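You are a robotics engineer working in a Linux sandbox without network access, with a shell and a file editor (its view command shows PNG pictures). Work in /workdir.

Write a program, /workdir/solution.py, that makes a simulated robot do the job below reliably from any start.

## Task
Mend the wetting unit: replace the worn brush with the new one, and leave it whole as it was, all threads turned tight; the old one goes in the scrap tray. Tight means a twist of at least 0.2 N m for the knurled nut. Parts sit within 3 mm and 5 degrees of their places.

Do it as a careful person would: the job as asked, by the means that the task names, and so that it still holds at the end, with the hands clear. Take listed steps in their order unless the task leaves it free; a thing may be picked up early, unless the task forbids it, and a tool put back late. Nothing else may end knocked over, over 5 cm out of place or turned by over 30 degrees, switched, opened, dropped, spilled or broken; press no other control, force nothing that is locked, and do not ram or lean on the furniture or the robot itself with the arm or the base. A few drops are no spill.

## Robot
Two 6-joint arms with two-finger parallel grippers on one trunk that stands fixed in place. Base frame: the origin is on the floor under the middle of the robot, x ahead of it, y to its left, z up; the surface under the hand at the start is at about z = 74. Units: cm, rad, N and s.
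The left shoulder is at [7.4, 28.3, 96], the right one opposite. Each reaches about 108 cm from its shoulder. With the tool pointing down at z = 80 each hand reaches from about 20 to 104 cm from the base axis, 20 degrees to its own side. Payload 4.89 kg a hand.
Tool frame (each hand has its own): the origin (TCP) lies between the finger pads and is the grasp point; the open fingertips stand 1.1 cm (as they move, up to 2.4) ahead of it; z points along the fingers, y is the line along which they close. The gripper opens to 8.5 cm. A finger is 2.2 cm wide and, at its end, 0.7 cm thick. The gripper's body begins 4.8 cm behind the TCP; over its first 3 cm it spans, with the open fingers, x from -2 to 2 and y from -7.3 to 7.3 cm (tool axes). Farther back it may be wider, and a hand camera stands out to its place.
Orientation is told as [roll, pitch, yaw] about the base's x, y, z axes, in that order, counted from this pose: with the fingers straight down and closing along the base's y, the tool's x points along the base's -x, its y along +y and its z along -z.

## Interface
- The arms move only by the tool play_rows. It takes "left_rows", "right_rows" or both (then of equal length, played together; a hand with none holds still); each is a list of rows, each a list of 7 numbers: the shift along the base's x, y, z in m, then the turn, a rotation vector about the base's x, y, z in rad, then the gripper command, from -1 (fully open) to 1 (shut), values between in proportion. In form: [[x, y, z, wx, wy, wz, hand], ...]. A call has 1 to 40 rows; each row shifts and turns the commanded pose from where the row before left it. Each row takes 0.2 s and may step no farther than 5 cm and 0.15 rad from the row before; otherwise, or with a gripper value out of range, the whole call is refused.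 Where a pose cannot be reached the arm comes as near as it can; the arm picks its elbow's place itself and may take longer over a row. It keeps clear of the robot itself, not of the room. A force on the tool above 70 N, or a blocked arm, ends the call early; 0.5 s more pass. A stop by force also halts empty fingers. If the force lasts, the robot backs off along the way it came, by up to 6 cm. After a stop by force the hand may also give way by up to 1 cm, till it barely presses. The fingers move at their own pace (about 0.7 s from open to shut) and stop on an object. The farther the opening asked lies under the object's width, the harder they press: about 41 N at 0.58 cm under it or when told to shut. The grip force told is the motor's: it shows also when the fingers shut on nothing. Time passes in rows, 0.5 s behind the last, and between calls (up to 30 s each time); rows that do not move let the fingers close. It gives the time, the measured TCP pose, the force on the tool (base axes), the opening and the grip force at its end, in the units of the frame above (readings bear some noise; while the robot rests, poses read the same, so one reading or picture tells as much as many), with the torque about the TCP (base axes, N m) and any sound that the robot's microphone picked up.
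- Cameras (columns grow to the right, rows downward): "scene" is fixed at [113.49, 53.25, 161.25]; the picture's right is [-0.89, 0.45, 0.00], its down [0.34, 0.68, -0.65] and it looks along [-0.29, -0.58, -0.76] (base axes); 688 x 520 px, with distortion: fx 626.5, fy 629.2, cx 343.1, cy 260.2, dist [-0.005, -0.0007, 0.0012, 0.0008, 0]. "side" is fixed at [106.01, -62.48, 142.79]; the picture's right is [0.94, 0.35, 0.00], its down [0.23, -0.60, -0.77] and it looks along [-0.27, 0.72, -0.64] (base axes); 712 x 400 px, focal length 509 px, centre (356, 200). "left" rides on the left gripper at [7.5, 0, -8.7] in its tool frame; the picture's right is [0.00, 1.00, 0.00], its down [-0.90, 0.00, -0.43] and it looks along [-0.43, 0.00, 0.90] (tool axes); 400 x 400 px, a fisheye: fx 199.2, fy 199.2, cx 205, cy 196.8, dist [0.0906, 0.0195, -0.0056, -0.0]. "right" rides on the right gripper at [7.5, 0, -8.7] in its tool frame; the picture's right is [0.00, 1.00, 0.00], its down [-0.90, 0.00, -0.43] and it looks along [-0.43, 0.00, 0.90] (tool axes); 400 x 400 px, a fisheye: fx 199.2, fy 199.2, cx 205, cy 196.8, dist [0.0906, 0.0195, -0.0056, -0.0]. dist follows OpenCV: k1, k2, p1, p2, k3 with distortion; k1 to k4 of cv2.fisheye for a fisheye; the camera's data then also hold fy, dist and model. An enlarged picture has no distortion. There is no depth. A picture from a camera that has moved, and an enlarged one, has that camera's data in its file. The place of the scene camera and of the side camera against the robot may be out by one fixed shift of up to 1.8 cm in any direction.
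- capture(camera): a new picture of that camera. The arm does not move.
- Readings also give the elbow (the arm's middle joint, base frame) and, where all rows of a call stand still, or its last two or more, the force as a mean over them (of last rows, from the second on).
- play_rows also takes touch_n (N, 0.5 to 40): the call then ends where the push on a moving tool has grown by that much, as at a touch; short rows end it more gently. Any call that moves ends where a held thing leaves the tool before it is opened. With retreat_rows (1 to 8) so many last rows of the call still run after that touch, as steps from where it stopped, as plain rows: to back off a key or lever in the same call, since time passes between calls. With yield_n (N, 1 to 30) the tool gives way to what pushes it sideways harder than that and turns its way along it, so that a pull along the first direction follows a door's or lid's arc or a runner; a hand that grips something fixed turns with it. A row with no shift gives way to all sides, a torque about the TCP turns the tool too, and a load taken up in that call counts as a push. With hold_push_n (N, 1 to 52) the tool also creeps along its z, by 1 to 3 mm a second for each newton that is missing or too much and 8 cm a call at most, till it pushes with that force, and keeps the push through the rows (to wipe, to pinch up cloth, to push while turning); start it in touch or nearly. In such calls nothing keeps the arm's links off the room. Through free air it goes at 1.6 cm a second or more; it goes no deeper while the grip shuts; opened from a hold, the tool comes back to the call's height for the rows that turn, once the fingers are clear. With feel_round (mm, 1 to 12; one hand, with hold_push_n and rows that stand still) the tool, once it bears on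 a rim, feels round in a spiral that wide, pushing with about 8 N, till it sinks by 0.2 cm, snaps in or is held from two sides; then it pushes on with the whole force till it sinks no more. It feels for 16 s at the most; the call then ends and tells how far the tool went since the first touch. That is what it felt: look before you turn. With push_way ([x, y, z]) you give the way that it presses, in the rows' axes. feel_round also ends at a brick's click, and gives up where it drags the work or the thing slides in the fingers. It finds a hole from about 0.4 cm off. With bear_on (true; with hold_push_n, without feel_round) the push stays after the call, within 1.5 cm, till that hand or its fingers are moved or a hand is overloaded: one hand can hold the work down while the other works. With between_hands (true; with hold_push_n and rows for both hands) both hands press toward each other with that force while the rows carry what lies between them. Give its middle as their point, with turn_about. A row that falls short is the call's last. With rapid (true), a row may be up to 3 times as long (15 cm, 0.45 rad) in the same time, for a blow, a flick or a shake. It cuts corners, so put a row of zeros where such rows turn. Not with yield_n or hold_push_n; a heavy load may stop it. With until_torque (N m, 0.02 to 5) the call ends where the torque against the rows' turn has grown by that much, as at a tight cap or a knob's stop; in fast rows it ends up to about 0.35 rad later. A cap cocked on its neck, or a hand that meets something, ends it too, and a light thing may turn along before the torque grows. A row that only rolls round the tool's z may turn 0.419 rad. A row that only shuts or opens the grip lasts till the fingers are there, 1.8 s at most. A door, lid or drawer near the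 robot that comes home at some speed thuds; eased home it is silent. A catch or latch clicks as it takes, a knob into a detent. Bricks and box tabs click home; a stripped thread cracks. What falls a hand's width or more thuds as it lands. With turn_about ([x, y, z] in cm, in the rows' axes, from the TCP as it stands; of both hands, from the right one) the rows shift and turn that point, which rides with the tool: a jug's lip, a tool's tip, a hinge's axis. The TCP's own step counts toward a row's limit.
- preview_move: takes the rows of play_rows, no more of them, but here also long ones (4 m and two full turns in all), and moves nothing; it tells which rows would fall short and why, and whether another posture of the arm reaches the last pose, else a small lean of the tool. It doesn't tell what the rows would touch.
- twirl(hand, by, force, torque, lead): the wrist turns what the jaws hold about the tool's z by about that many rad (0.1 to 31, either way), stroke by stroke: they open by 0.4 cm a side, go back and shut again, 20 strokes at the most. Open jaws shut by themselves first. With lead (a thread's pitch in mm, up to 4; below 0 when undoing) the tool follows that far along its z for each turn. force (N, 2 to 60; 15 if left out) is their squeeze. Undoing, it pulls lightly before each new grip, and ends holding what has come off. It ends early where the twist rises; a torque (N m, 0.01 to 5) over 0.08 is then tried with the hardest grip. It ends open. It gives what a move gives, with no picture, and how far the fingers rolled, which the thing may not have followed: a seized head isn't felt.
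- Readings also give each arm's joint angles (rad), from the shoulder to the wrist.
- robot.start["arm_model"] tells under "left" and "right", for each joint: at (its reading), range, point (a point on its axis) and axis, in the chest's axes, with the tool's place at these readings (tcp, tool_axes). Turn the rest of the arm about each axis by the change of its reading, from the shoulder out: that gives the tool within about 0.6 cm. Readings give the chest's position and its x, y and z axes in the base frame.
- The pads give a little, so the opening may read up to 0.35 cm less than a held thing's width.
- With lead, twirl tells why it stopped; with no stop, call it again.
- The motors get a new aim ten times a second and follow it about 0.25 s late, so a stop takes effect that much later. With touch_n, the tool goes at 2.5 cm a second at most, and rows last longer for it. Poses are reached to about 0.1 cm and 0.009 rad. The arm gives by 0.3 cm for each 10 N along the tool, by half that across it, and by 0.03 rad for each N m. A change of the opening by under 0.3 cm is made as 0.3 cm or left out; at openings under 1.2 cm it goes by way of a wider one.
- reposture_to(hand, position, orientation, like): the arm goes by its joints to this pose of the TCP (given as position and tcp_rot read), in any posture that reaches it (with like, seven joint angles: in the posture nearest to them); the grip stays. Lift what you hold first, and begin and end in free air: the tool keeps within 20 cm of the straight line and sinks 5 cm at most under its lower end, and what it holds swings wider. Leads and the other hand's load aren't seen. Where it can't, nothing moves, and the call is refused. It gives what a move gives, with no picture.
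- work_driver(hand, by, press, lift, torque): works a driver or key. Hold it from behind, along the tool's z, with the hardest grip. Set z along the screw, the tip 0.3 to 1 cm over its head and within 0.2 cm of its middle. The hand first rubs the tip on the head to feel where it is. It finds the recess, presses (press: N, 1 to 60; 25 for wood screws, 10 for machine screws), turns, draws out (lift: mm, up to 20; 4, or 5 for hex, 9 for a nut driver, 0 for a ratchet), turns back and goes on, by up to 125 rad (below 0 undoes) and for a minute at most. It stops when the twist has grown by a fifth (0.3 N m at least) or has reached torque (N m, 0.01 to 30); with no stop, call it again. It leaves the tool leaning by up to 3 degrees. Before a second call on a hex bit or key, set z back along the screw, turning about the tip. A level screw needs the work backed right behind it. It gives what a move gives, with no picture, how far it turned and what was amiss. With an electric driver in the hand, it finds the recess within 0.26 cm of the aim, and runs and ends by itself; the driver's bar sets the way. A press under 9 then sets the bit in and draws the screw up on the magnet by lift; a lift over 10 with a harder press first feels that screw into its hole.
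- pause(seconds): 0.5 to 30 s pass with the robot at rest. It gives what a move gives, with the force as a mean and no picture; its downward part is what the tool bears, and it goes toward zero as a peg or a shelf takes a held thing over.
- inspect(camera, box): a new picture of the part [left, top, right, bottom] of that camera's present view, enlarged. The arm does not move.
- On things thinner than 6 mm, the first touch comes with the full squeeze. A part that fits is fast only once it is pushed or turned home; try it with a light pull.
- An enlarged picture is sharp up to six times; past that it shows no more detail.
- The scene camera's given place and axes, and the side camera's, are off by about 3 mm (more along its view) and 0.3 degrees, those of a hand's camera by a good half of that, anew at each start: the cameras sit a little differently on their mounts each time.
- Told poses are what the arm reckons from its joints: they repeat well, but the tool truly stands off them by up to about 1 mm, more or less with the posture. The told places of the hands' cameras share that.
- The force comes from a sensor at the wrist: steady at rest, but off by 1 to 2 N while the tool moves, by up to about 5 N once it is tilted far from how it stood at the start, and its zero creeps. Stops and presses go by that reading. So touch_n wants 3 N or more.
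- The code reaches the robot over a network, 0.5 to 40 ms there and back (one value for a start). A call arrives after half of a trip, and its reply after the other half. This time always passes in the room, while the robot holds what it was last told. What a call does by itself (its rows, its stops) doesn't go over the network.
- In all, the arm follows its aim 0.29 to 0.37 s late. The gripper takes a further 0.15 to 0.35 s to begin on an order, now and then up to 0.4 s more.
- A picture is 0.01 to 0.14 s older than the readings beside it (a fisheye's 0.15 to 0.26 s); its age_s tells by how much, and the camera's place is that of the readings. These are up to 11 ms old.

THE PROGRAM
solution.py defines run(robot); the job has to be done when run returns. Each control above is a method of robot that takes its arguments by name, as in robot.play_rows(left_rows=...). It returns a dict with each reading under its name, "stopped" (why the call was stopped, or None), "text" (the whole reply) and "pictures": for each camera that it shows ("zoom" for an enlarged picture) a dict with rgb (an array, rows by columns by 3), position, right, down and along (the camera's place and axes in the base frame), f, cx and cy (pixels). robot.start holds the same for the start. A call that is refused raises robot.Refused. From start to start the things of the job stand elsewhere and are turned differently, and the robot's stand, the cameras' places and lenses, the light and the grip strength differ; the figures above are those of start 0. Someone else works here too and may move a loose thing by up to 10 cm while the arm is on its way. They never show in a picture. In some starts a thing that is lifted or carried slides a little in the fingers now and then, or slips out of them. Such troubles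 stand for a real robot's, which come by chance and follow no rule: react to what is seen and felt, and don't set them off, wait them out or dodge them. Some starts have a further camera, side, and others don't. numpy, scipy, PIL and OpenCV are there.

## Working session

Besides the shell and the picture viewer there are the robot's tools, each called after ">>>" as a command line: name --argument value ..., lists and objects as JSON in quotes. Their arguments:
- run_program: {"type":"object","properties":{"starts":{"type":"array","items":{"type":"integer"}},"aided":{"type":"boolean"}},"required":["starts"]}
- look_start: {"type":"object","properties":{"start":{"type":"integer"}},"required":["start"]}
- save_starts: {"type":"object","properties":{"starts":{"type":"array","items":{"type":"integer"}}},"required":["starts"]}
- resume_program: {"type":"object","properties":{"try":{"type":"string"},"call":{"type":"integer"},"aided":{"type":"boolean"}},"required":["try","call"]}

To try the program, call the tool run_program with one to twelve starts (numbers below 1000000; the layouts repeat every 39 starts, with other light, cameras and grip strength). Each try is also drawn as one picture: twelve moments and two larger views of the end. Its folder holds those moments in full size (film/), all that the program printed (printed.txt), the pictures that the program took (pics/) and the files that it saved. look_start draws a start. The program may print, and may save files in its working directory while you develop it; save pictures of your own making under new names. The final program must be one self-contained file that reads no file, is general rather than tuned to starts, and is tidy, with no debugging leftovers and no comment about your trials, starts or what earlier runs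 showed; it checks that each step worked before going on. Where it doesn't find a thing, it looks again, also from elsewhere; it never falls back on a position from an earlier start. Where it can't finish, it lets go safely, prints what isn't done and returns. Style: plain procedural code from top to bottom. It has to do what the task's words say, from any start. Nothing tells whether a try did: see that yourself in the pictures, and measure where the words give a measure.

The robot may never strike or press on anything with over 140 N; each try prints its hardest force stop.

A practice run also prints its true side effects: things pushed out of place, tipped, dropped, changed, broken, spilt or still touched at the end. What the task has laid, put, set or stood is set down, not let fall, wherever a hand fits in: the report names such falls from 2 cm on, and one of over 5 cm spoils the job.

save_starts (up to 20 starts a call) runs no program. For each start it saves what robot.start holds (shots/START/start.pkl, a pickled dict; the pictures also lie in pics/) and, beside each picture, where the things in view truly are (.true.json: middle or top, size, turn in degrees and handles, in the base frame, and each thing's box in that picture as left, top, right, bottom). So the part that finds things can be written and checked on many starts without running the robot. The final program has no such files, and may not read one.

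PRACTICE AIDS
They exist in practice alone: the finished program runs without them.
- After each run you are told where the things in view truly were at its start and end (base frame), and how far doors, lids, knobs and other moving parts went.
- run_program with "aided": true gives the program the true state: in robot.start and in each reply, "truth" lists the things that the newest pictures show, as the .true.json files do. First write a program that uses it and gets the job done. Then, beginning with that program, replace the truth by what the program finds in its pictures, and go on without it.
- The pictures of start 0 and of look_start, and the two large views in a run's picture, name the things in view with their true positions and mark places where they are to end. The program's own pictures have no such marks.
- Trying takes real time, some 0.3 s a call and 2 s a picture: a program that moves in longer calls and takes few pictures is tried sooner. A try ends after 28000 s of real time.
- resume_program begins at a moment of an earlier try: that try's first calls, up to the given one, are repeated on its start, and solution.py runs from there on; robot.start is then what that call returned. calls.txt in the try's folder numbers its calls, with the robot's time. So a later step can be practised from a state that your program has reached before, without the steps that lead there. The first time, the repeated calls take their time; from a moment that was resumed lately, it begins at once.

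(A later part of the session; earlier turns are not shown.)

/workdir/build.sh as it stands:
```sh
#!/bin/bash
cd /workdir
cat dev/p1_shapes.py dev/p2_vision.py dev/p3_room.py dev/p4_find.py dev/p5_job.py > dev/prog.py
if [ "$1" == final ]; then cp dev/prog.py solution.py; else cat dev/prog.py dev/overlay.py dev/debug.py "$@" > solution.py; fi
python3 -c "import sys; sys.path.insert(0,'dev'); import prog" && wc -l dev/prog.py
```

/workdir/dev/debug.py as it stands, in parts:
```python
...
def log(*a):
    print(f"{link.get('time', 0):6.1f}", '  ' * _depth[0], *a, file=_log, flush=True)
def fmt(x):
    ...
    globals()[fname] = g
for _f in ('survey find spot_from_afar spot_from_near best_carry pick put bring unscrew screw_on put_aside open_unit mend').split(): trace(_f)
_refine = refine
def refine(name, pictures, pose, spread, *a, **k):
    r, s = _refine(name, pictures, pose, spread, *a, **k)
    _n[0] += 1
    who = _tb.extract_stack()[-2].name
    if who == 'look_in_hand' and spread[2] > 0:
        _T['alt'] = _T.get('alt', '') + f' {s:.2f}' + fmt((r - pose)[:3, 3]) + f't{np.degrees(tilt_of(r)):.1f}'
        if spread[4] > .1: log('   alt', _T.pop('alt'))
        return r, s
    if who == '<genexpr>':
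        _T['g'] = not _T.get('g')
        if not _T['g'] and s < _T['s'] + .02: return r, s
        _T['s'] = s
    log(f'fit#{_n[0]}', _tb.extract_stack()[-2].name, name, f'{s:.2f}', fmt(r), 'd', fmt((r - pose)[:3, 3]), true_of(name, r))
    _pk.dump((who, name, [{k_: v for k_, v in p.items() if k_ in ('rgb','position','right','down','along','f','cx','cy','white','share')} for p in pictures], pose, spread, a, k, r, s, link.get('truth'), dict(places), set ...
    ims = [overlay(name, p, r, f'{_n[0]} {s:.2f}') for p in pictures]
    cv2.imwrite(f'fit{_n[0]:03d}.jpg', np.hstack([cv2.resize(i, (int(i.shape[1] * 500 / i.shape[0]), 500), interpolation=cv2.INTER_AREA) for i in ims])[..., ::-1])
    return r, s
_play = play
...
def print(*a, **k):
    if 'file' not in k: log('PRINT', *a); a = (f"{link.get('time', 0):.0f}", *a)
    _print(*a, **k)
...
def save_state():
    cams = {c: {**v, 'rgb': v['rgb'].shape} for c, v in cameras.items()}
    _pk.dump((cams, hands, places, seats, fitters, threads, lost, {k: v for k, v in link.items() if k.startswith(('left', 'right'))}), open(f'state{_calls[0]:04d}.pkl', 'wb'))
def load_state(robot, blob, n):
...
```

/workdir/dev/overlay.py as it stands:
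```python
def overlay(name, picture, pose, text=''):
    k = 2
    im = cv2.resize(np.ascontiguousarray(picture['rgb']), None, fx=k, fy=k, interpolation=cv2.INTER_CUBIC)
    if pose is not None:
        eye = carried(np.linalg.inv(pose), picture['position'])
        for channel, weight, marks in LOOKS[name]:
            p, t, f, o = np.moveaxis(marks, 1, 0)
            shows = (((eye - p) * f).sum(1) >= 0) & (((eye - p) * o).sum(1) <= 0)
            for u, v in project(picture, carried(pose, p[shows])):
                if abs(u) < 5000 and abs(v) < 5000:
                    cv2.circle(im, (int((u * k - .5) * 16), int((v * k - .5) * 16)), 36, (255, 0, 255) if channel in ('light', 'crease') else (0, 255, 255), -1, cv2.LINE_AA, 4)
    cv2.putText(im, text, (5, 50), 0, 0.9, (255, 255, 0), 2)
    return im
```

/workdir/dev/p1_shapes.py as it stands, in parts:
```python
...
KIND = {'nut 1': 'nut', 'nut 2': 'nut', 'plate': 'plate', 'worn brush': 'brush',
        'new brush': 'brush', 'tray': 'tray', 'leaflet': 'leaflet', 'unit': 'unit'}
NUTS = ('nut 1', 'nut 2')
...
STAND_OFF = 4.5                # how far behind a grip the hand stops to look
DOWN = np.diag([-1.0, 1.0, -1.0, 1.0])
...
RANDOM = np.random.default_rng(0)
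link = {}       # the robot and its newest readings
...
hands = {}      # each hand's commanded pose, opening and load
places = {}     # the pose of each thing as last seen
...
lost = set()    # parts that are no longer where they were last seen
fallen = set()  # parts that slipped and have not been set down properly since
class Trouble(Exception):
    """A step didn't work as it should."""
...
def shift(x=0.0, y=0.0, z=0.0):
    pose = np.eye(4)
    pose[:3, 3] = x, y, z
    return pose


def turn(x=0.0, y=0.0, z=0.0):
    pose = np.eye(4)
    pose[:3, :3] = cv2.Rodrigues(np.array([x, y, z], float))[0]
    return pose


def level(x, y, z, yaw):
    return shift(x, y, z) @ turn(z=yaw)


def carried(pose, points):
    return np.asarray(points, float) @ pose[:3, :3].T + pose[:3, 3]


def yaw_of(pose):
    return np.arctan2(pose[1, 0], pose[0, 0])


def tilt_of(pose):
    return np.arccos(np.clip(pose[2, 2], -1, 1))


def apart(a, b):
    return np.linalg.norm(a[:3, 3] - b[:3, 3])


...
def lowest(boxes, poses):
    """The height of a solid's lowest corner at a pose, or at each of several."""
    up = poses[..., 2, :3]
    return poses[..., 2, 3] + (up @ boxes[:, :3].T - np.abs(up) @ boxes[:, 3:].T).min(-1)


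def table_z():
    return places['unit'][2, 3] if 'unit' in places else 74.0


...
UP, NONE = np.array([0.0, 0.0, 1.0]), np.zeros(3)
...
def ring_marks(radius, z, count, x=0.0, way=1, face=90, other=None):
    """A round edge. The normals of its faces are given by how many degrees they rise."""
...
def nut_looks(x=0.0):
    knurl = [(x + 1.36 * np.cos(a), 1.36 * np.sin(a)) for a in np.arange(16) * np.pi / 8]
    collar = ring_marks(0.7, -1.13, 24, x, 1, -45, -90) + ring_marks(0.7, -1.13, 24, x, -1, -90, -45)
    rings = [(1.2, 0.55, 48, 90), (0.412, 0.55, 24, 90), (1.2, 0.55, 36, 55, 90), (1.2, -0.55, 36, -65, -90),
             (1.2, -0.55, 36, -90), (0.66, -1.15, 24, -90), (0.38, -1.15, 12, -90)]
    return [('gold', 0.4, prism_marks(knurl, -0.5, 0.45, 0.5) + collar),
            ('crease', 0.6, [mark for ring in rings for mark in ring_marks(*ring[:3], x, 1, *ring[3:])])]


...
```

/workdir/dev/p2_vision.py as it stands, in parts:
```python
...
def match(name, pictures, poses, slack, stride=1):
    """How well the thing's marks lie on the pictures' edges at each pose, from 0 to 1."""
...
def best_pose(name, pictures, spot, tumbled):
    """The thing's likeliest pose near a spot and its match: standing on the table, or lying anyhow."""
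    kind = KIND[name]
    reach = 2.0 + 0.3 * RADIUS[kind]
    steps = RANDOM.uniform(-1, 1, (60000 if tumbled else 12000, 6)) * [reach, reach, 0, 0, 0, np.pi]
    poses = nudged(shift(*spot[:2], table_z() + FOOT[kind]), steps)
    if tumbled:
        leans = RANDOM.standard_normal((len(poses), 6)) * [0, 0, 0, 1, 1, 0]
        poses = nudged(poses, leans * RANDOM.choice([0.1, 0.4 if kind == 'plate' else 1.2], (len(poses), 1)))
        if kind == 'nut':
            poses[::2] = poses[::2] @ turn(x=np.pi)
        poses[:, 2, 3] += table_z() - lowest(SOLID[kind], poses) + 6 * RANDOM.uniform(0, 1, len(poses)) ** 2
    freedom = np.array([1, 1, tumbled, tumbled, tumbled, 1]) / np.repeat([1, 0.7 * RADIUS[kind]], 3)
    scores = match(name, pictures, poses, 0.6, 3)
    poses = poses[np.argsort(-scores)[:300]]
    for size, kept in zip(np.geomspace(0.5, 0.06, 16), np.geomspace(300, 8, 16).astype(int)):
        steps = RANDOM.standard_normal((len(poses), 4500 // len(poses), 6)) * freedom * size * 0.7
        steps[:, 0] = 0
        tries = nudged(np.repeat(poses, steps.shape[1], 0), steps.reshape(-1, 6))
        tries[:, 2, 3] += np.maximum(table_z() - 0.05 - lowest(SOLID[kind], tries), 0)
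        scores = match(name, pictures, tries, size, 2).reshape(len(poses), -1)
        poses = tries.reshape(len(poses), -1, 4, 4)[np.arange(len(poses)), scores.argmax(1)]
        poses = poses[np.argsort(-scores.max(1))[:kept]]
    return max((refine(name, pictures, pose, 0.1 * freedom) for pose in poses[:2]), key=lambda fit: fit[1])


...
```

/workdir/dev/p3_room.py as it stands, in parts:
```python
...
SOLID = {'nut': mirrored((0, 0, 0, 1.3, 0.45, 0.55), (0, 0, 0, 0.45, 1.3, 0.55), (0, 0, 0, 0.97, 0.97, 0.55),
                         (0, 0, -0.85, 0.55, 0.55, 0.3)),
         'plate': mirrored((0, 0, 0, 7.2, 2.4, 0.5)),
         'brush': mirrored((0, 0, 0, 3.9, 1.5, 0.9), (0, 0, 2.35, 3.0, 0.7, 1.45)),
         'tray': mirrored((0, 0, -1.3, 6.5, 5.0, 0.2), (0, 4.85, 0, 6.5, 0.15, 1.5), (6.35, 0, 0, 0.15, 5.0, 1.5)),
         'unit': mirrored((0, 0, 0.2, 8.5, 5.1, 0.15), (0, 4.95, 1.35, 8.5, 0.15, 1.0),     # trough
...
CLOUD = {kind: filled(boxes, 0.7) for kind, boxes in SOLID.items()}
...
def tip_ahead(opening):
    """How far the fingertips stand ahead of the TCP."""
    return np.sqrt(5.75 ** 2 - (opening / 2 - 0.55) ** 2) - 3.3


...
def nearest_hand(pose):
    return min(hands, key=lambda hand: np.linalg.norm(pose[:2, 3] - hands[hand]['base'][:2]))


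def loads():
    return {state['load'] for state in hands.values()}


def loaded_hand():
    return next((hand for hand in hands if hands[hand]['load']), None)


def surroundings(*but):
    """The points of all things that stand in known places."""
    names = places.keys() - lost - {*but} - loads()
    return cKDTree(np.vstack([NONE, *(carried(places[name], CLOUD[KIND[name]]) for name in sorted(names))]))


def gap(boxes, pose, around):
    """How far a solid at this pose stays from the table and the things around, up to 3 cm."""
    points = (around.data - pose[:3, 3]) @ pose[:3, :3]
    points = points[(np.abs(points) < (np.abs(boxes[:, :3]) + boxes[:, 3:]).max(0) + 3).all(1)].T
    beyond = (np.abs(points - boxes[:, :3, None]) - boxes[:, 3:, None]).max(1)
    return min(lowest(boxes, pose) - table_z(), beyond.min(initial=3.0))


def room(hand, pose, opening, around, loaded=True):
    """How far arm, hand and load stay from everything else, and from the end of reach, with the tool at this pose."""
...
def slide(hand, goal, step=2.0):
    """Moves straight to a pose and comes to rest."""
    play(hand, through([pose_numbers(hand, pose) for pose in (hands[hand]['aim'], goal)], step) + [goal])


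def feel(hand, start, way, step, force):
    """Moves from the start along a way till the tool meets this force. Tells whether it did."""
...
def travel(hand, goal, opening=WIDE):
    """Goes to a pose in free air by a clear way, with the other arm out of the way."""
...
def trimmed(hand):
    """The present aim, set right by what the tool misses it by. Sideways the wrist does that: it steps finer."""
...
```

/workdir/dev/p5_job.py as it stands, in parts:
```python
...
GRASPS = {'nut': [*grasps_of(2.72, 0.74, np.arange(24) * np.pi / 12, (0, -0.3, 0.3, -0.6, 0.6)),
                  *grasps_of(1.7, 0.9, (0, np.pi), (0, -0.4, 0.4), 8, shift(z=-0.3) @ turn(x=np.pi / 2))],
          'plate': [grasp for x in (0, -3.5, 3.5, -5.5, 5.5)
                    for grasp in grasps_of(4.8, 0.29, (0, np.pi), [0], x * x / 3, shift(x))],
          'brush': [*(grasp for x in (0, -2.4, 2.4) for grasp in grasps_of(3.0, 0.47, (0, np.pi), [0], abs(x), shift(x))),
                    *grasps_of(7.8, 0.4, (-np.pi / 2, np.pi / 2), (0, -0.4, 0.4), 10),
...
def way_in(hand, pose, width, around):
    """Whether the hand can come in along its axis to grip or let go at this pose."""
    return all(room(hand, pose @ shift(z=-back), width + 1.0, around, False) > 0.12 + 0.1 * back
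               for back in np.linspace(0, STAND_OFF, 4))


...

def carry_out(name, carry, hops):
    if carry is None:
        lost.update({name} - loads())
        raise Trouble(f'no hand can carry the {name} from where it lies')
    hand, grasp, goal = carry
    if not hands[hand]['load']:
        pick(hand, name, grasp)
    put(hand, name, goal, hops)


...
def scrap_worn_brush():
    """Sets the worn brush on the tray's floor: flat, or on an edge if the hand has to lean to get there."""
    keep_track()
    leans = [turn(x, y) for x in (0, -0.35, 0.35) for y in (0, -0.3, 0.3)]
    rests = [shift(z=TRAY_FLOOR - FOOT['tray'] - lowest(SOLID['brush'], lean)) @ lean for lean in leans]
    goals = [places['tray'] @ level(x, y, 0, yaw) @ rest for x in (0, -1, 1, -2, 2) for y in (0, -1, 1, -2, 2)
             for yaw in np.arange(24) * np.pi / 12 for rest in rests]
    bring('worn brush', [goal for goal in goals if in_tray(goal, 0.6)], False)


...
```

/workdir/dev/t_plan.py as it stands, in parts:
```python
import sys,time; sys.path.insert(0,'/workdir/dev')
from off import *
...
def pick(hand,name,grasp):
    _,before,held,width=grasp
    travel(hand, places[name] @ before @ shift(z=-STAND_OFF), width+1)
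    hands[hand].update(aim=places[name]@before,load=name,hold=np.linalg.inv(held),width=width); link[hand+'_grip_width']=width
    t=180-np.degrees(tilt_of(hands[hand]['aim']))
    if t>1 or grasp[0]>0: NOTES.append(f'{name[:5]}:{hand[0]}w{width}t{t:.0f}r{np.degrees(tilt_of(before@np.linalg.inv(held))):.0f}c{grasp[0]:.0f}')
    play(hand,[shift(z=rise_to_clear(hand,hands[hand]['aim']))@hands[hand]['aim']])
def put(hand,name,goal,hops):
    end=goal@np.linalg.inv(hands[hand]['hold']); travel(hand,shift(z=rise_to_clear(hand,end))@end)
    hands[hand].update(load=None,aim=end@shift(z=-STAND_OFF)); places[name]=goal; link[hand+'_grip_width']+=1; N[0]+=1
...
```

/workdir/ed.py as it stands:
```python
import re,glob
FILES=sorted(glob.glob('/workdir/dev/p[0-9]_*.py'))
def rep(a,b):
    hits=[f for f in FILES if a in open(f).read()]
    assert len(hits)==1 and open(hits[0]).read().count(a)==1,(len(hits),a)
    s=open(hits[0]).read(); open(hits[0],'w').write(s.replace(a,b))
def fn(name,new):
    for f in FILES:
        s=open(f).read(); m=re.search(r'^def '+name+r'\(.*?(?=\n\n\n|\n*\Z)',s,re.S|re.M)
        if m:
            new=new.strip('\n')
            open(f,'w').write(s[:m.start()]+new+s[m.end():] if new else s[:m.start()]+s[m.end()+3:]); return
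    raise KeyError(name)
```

View /tmp/m.png

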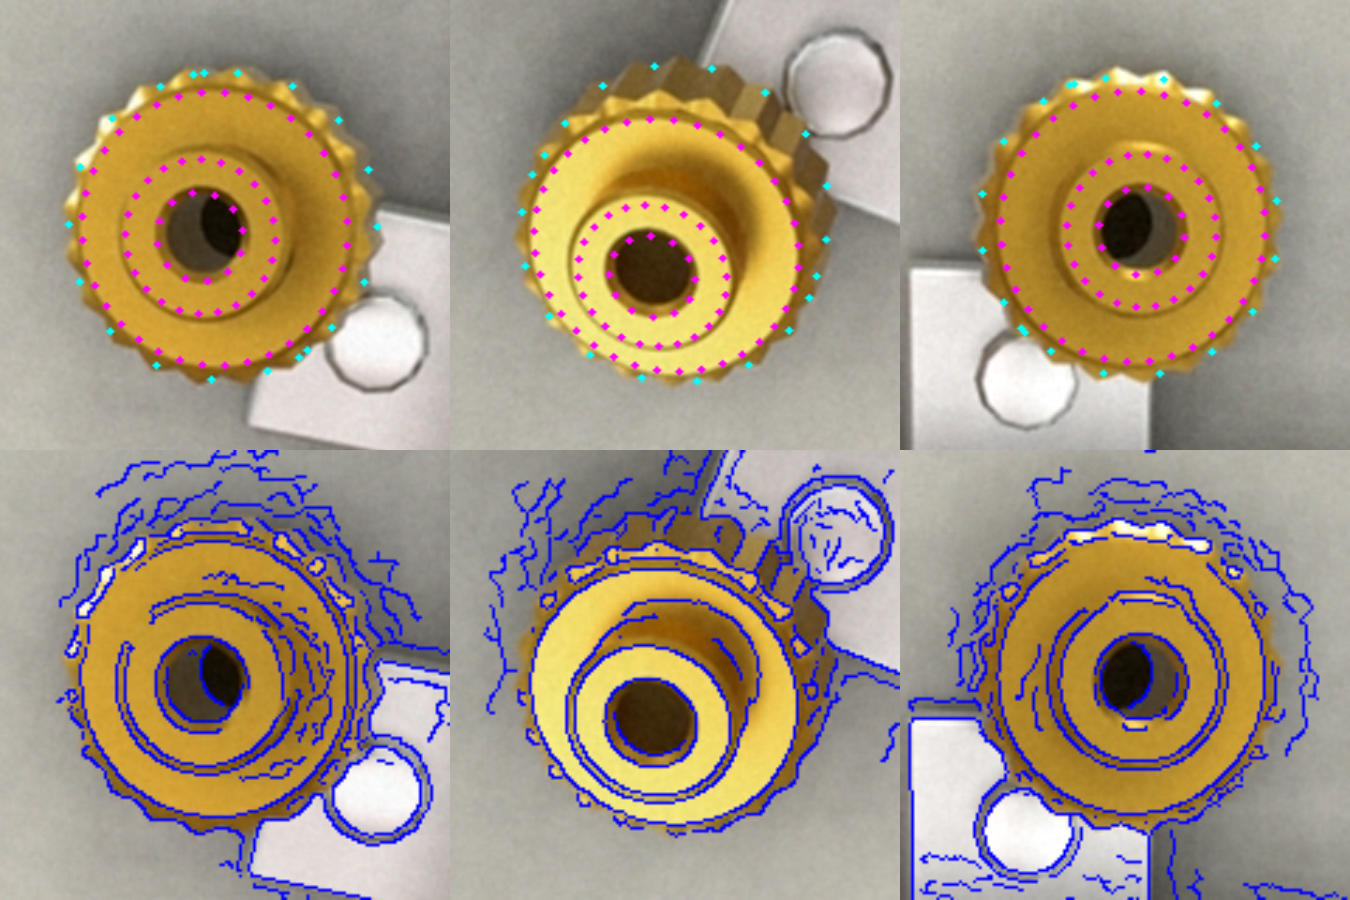

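```bash
cd /workdir && cat > /tmp/e1.py <<'EOF'
import sys; sys.path.insert(0,'/workdir')
from ed import *
rep("ring_marks(0.7, -1.13, 24, x, 1, -45, -90) + ring_marks(0.7, -1.13, 24, x, -1, -90, -45)","ring_marks(0.73, -1.12, 24, x, 1, -45, -90) + ring_marks(0.73, -1.12, 24, x, -1, -90, -45)")
rep("(0.66, -1.15, 24, -90), (0.38, -1.15, 12, -90)","(0.705, -1.13, 24, -90), (0.412, -1.13, 12, -90)")
rep('''    return max((refine(name, pictures, pose, 0.1 * freedom) for pose in poses[:2]), key=lambda fit: fit[1])''',
'''    fits = [refine(name, pictures, pose @ turn(x=flip), 0.12 * freedom)
            for pose in poses[:2] for flip in {0, np.pi * tumbled}]
    fits = [(pose, score - 0.4 * max(table_z() - 0.15 - lowest(SOLID[kind], pose), 0)) for pose, score in fits]
    return max(fits, key=lambda fit: fit[1])''')
fn('carry_out','''
def open_way(name, around):
    """The shortest free shift that takes a part to where the fingers fit round it, or None."""
    hand, start, boxes = nearest_hand(places[name]), places[name], SOLID[KIND[name]]
    grasps = [(start @ pose, width) for cost, pose, _, width in GRASPS[KIND[name]]
              if cost < 12 and start[2] @ pose[:, 2] < -0.98]
    least = min(gap(boxes, shift(z=0.4) @ start, around), 0) - 0.1
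    for length, a in itertools.product((2, 3.5, 5), yaw_of(places['unit']) + RANDOM.permutation(24) * np.pi / 12):
        way = length * np.array([np.cos(a), np.sin(a), 0])
        if (all(gap(boxes, shift(*way * part + 0.4 * UP) @ start, around) > least for part in np.linspace(0, 1, 8))
                and any(way_in(hand, shift(*0.7 * way) @ pose, width, around) for pose, width in grasps)):
            return way
    return None


def drag(name):
    """Draws a part that no grip can get at into the open, with the shut fingertips on top of it."""
    hand, around = nearest_hand(places[name]), surroundings(name)
    way = open_way(name, around)
    if way is None:
        return
    points = carried(places[name], CLOUD[KIND[name]])
    top = points[np.linalg.norm(points[:, :2] - places[name][:2, 3], axis=1) < 1.0, 2].max()
    presses = [level(*places[name][:2, 3], top + tip_ahead(0), yaw_of(places['unit']) + yaw) @ DOWN
               for yaw in np.arange(12) * np.pi / 6]
    spare = [min(room(hand, shift(*way * part) @ press, 0, around) for part in (0, 0.5, 1)) for press in presses]
    if max(spare) > 0:
        travel(hand, shift(z=3) @ presses[np.argmax(spare)], 0.0)
        if feel(hand, trimmed(hand), -3.6 * UP, 0.1, 4):
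            slide(hand, shift(z=-0.2) @ hands[hand]['aim'])
            feel(hand, hands[hand]['aim'], way, 0.2, 15)
        slide(hand, shift(z=STAND_OFF) @ hands[hand]['aim'])


def carry_out(name, carry, hops):
    if carry is None:
        if name not in loads():
            lost.add(name)
            drag(name)
        raise Trouble(f'no hand can carry the {name} from where it lies')
    hand, grasp, goal = carry
    if not hands[hand]['load']:
        pick(hand, name, grasp)
    put(hand, name, goal, hops)
''')
rep("leans = [turn(x, y) for x in (0, -0.35, 0.35) for y in (0, -0.3, 0.3)]","leans = [turn(x, y) for x in (0, -0.35, 0.35) for y in (0, -0.3, 0.3)] + [turn(np.pi / 2), turn(-np.pi / 2)]")
s=open('dev/debug.py').read()
s=s.replace('''    if who == '<genexpr>':
        _T['g'] = not _T.get('g')
        if not _T['g'] and s < _T['s'] + .02: return r, s
        _T['s'] = s
    log(f'fit#{_n[0]}', _tb.extract_stack()[-2].name,''','''    if who != 'best_pose': note(who, name, pictures, pose, spread, a, k, r, s)
    return r, s
_best_pose = best_pose
def best_pose(name, pictures, spot, tumbled):
    r, s = _best_pose(name, pictures, spot, tumbled)
    note('tumbled' if tumbled else 'level', name, pictures, shift(*spot), None, (), {}, r, s)
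    return r, s
def note(who, name, pictures, pose, spread, a, k, r, s):
    log(f'fit#{_n[0]}', who,''').replace('''[..., ::-1])
    return r, s''','''[..., ::-1])''').replace("threads, lost, {k","threads, lost, {k").replace("survey find","survey drag find")
open('dev/debug.py','w').write(s)
EOF
python3 /tmp/e1.py && cat > dev/x3.py <<'EOF'

# ===== practice only: let things fall on purpose to exercise the recovery
_D = {'left': None, 'n': 0, 'count': {}}
DROP_P, DROP_MAX = 0.6, 5
_play2 = play
def play(hand, poses, opening=None, **limit):
    state = hands[hand]
    if 'rng' not in _D: _D['rng'] = np.random.default_rng(int(abs(link['robot'].start['pictures']['scene']['position'][0]) * 100))
    if not loaded_hand(): _D['left'] = None
    if state['load']:
        name = state['load']
        if _D['left'] is None:
            go = _D['rng'].uniform() < DROP_P and _D['n'] < DROP_MAX and name not in fallen and _D['count'].get(name, 0) < 2 and tilt_of(places[name]) < .2
            _D['left'] = _D['rng'].uniform(1.5, 12 if name in NUTS else 18) if go else 1e9
        for i, (a, b) in enumerate(zip([state['aim'], *poses], poses)):
            _D['left'] -= apart(a, b)
            if _D['left'] < 0:
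                if i and _play2(hand, poses[:i], opening, **limit): return True
                state['load'] = None; _D['n'] += 1; _D['count'][name] = _D['count'].get(name, 0) + 1
                log('DROP', name, fmt(places[name]))
                _play2(hand, [state['aim']] if limit else poses[i:i + 2], state['width'] + 1.0)
                lost.add(name); fallen.add(name)
                raise Trouble(f'practice drop {_D["n"]} {name}')
    return _play2(hand, poses, opening, **limit)
EOF
cat > sm.py <<'EOF'
import sys,re,glob
for run in sys.argv[1:]:
    print('==',run); hops=0; out=[]
    L=open(run+'/log.txt').read().splitlines()
    for i,l in enumerate(L):
        t=l[:6].strip().split('.')[0]; b=re.sub(r' +',' ',l[6:].strip()); b=re.sub(r' d \[.*?\]','',b)
        if b.startswith('put @'):
            n=0
            for m in L[i+1:]:
                if 'look_in_hand' in m: n+=1
                elif not re.search('alt|play|locate tray',m): break
            if n>1: out.append(f'{t} {n} tries {b[:70]}')
        elif b.startswith('pick') and (not re.search(r't1[78]0.0> <.*t1[78]0.0>',b) or float(re.search(r'\(([\d.]+)',b).group(1))>3): out.append(t+' '+re.sub(r'> <.*?>','>',b))
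        elif re.match(r'DROP|drag|fit#\d+ tumbled',b) or (b.startswith('PRINT') and 'practice' not in b and 'tight at' not in b):
            if 'tumbled' in b: b+=' lev '+re.search(r'(\d\.\d\d) <',L[i-1]).group(1)
            out.append(t+' '+b)
        elif b.startswith('play'):
            F=eval(re.search(r'F (\[.*?\])',b).group(1))
            if sum(f*f for f in F)>400: out.append(t+' '+b[:110])
    print('\n'.join(out))
EOF
./build.sh dev/x3.py && OMP_NUM_THREADS=1 python3 dev/t_plan.py "[(s,0) for s in range(20)]"
```

```text
1381 dev/prog.py
0,0 ok n8 cpu3 worn :lw3.0t10r0c0 new b:rw3.0t10r0c0
1,0 ok n8 cpu17 plate:rw4.8t0r0c2 worn :lw1.4t50r0c25 plate:rw4.8t0r0c2 nut 2:rw2.72t10r0c0
6,0 ok n8 cpu3 nut 2:rw2.72t10r0c0
11,0 ok n9 cpu3 new b:lw3.0t10r0c0
12,0 ok n8 cpu2 new b:rw3.0t0r0c6
13,0 ok n8 cpu3 worn :lw3.0t10r0c0
14,0 ok n9 cpu3 worn :lw3.0t10r0c0 new b:lw7.8t20r0c10 new b:rw3.0t10r0c0
18,0 ok n8 cpu2 worn :rw3.0t10r0c0
19,0 ok n8 cpu7 worn :lw3.0t10r0c0 new b:rw3.0t10r0c6 nut 2:lw2.72t10r0c0
20
```

```bash
cd /workdir && ls && cat build.sh && cat dev/x3.py && wc -l dev/p*.py && cat sm.py
```

```text
build.sh
dev
ed.py
lay.py
mont.py
pics
runs
shots
sm.py
solution.py
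start0
#!/bin/bash
cd /workdir
cat dev/p1_shapes.py dev/p2_vision.py dev/p3_room.py dev/p4_find.py dev/p5_job.py > dev/prog.py
if [ "$1" == final ]; then cp dev/prog.py solution.py; else cat dev/prog.py dev/overlay.py dev/debug.py "$@" > solution.py; fi
python3 -c "import sys; sys.path.insert(0,'dev'); import prog" && wc -l dev/prog.py

# ===== practice only: let things fall on purpose to exercise the recovery
_D = {'left': None, 'n': 0, 'count': {}}
DROP_P, DROP_MAX = 0.6, 5
_play2 = play
def play(hand, poses, opening=None, **limit):
    state = hands[hand]
    if 'rng' not in _D: _D['rng'] = np.random.default_rng(int(abs(link['robot'].start['pictures']['scene']['position'][0]) * 100))
    if not loaded_hand(): _D['left'] = None
    if state['load']:
        name = state['load']
        if _D['left'] is None:
            go = _D['rng'].uniform() < DROP_P and _D['n'] < DROP_MAX and name not in fallen and _D['count'].get(name, 0) < 2 and tilt_of(places[name]) < .2
            _D['left'] = _D['rng'].uniform(1.5, 12 if name in NUTS else 18) if go else 1e9
        for i, (a, b) in enumerate(zip([state['aim'], *poses], poses)):
            _D['left'] -= apart(a, b)
            if _D['left'] < 0:
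                if i and _play2(hand, poses[:i], opening, **limit): return True
                state['load'] = None; _D['n'] += 1; _D['count'][name] = _D['count'].get(name, 0) + 1
                log('DROP', name, fmt(places[name]))
                _play2(hand, [state['aim']] if limit else poses[i:i + 2], state['width'] + 1.0)
                lost.add(name); fallen.add(name)
                raise Trouble(f'practice drop {_D["n"]} {name}')
    return _play2(hand, poses, opening, **limit)
   202 dev/p1_shapes.py
   223 dev/p2_vision.py
   232 dev/p3_room.py
   254 dev/p4_find.py
   470 dev/p5_job.py
  1381 dev/prog.py
  2762 total
import sys,re,glob
for run in sys.argv[1:]:
    print('==',run); hops=0; out=[]
    L=open(run+'/log.txt').read().splitlines()
    for i,l in enumerate(L):
        t=l[:6].strip().split('.')[0]; b=re.sub(r' +',' ',l[6:].strip()); b=re.sub(r' d \[.*?\]','',b)
        if b.startswith('put @'):
            n=0
            for m in L[i+1:]:
                if 'look_in_hand' in m: n+=1
                elif not re.search('alt|play|locate tray',m): break
            if n>1: out.append(f'{t} {n} tries {b[:70]}')
        elif b.startswith('pick') and (not re.search(r't1[78]0.0> <.*t1[78]0.0>',b) or float(re.search(r'\(([\d.]+)',b).group(1))>3): out.append(t+' '+re.sub(r'> <.*?>','>',b))
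        elif re.match(r'DROP|drag|fit#\d+ tumbled',b) or (b.startswith('PRINT') and 'practice' not in b and 'tight at' not in b):
            if 'tumbled' in b: b+=' lev '+re.search(r'(\d\.\d\d) <',L[i-1]).group(1)
            out.append(t+' '+b)
        elif b.startswith('play'):
            F=eval(re.search(r'F (\[.*?\])',b).group(1))
            if sum(f*f for f in F)>400: out.append(t+' '+b[:110])
    print('\n'.join(out))
```

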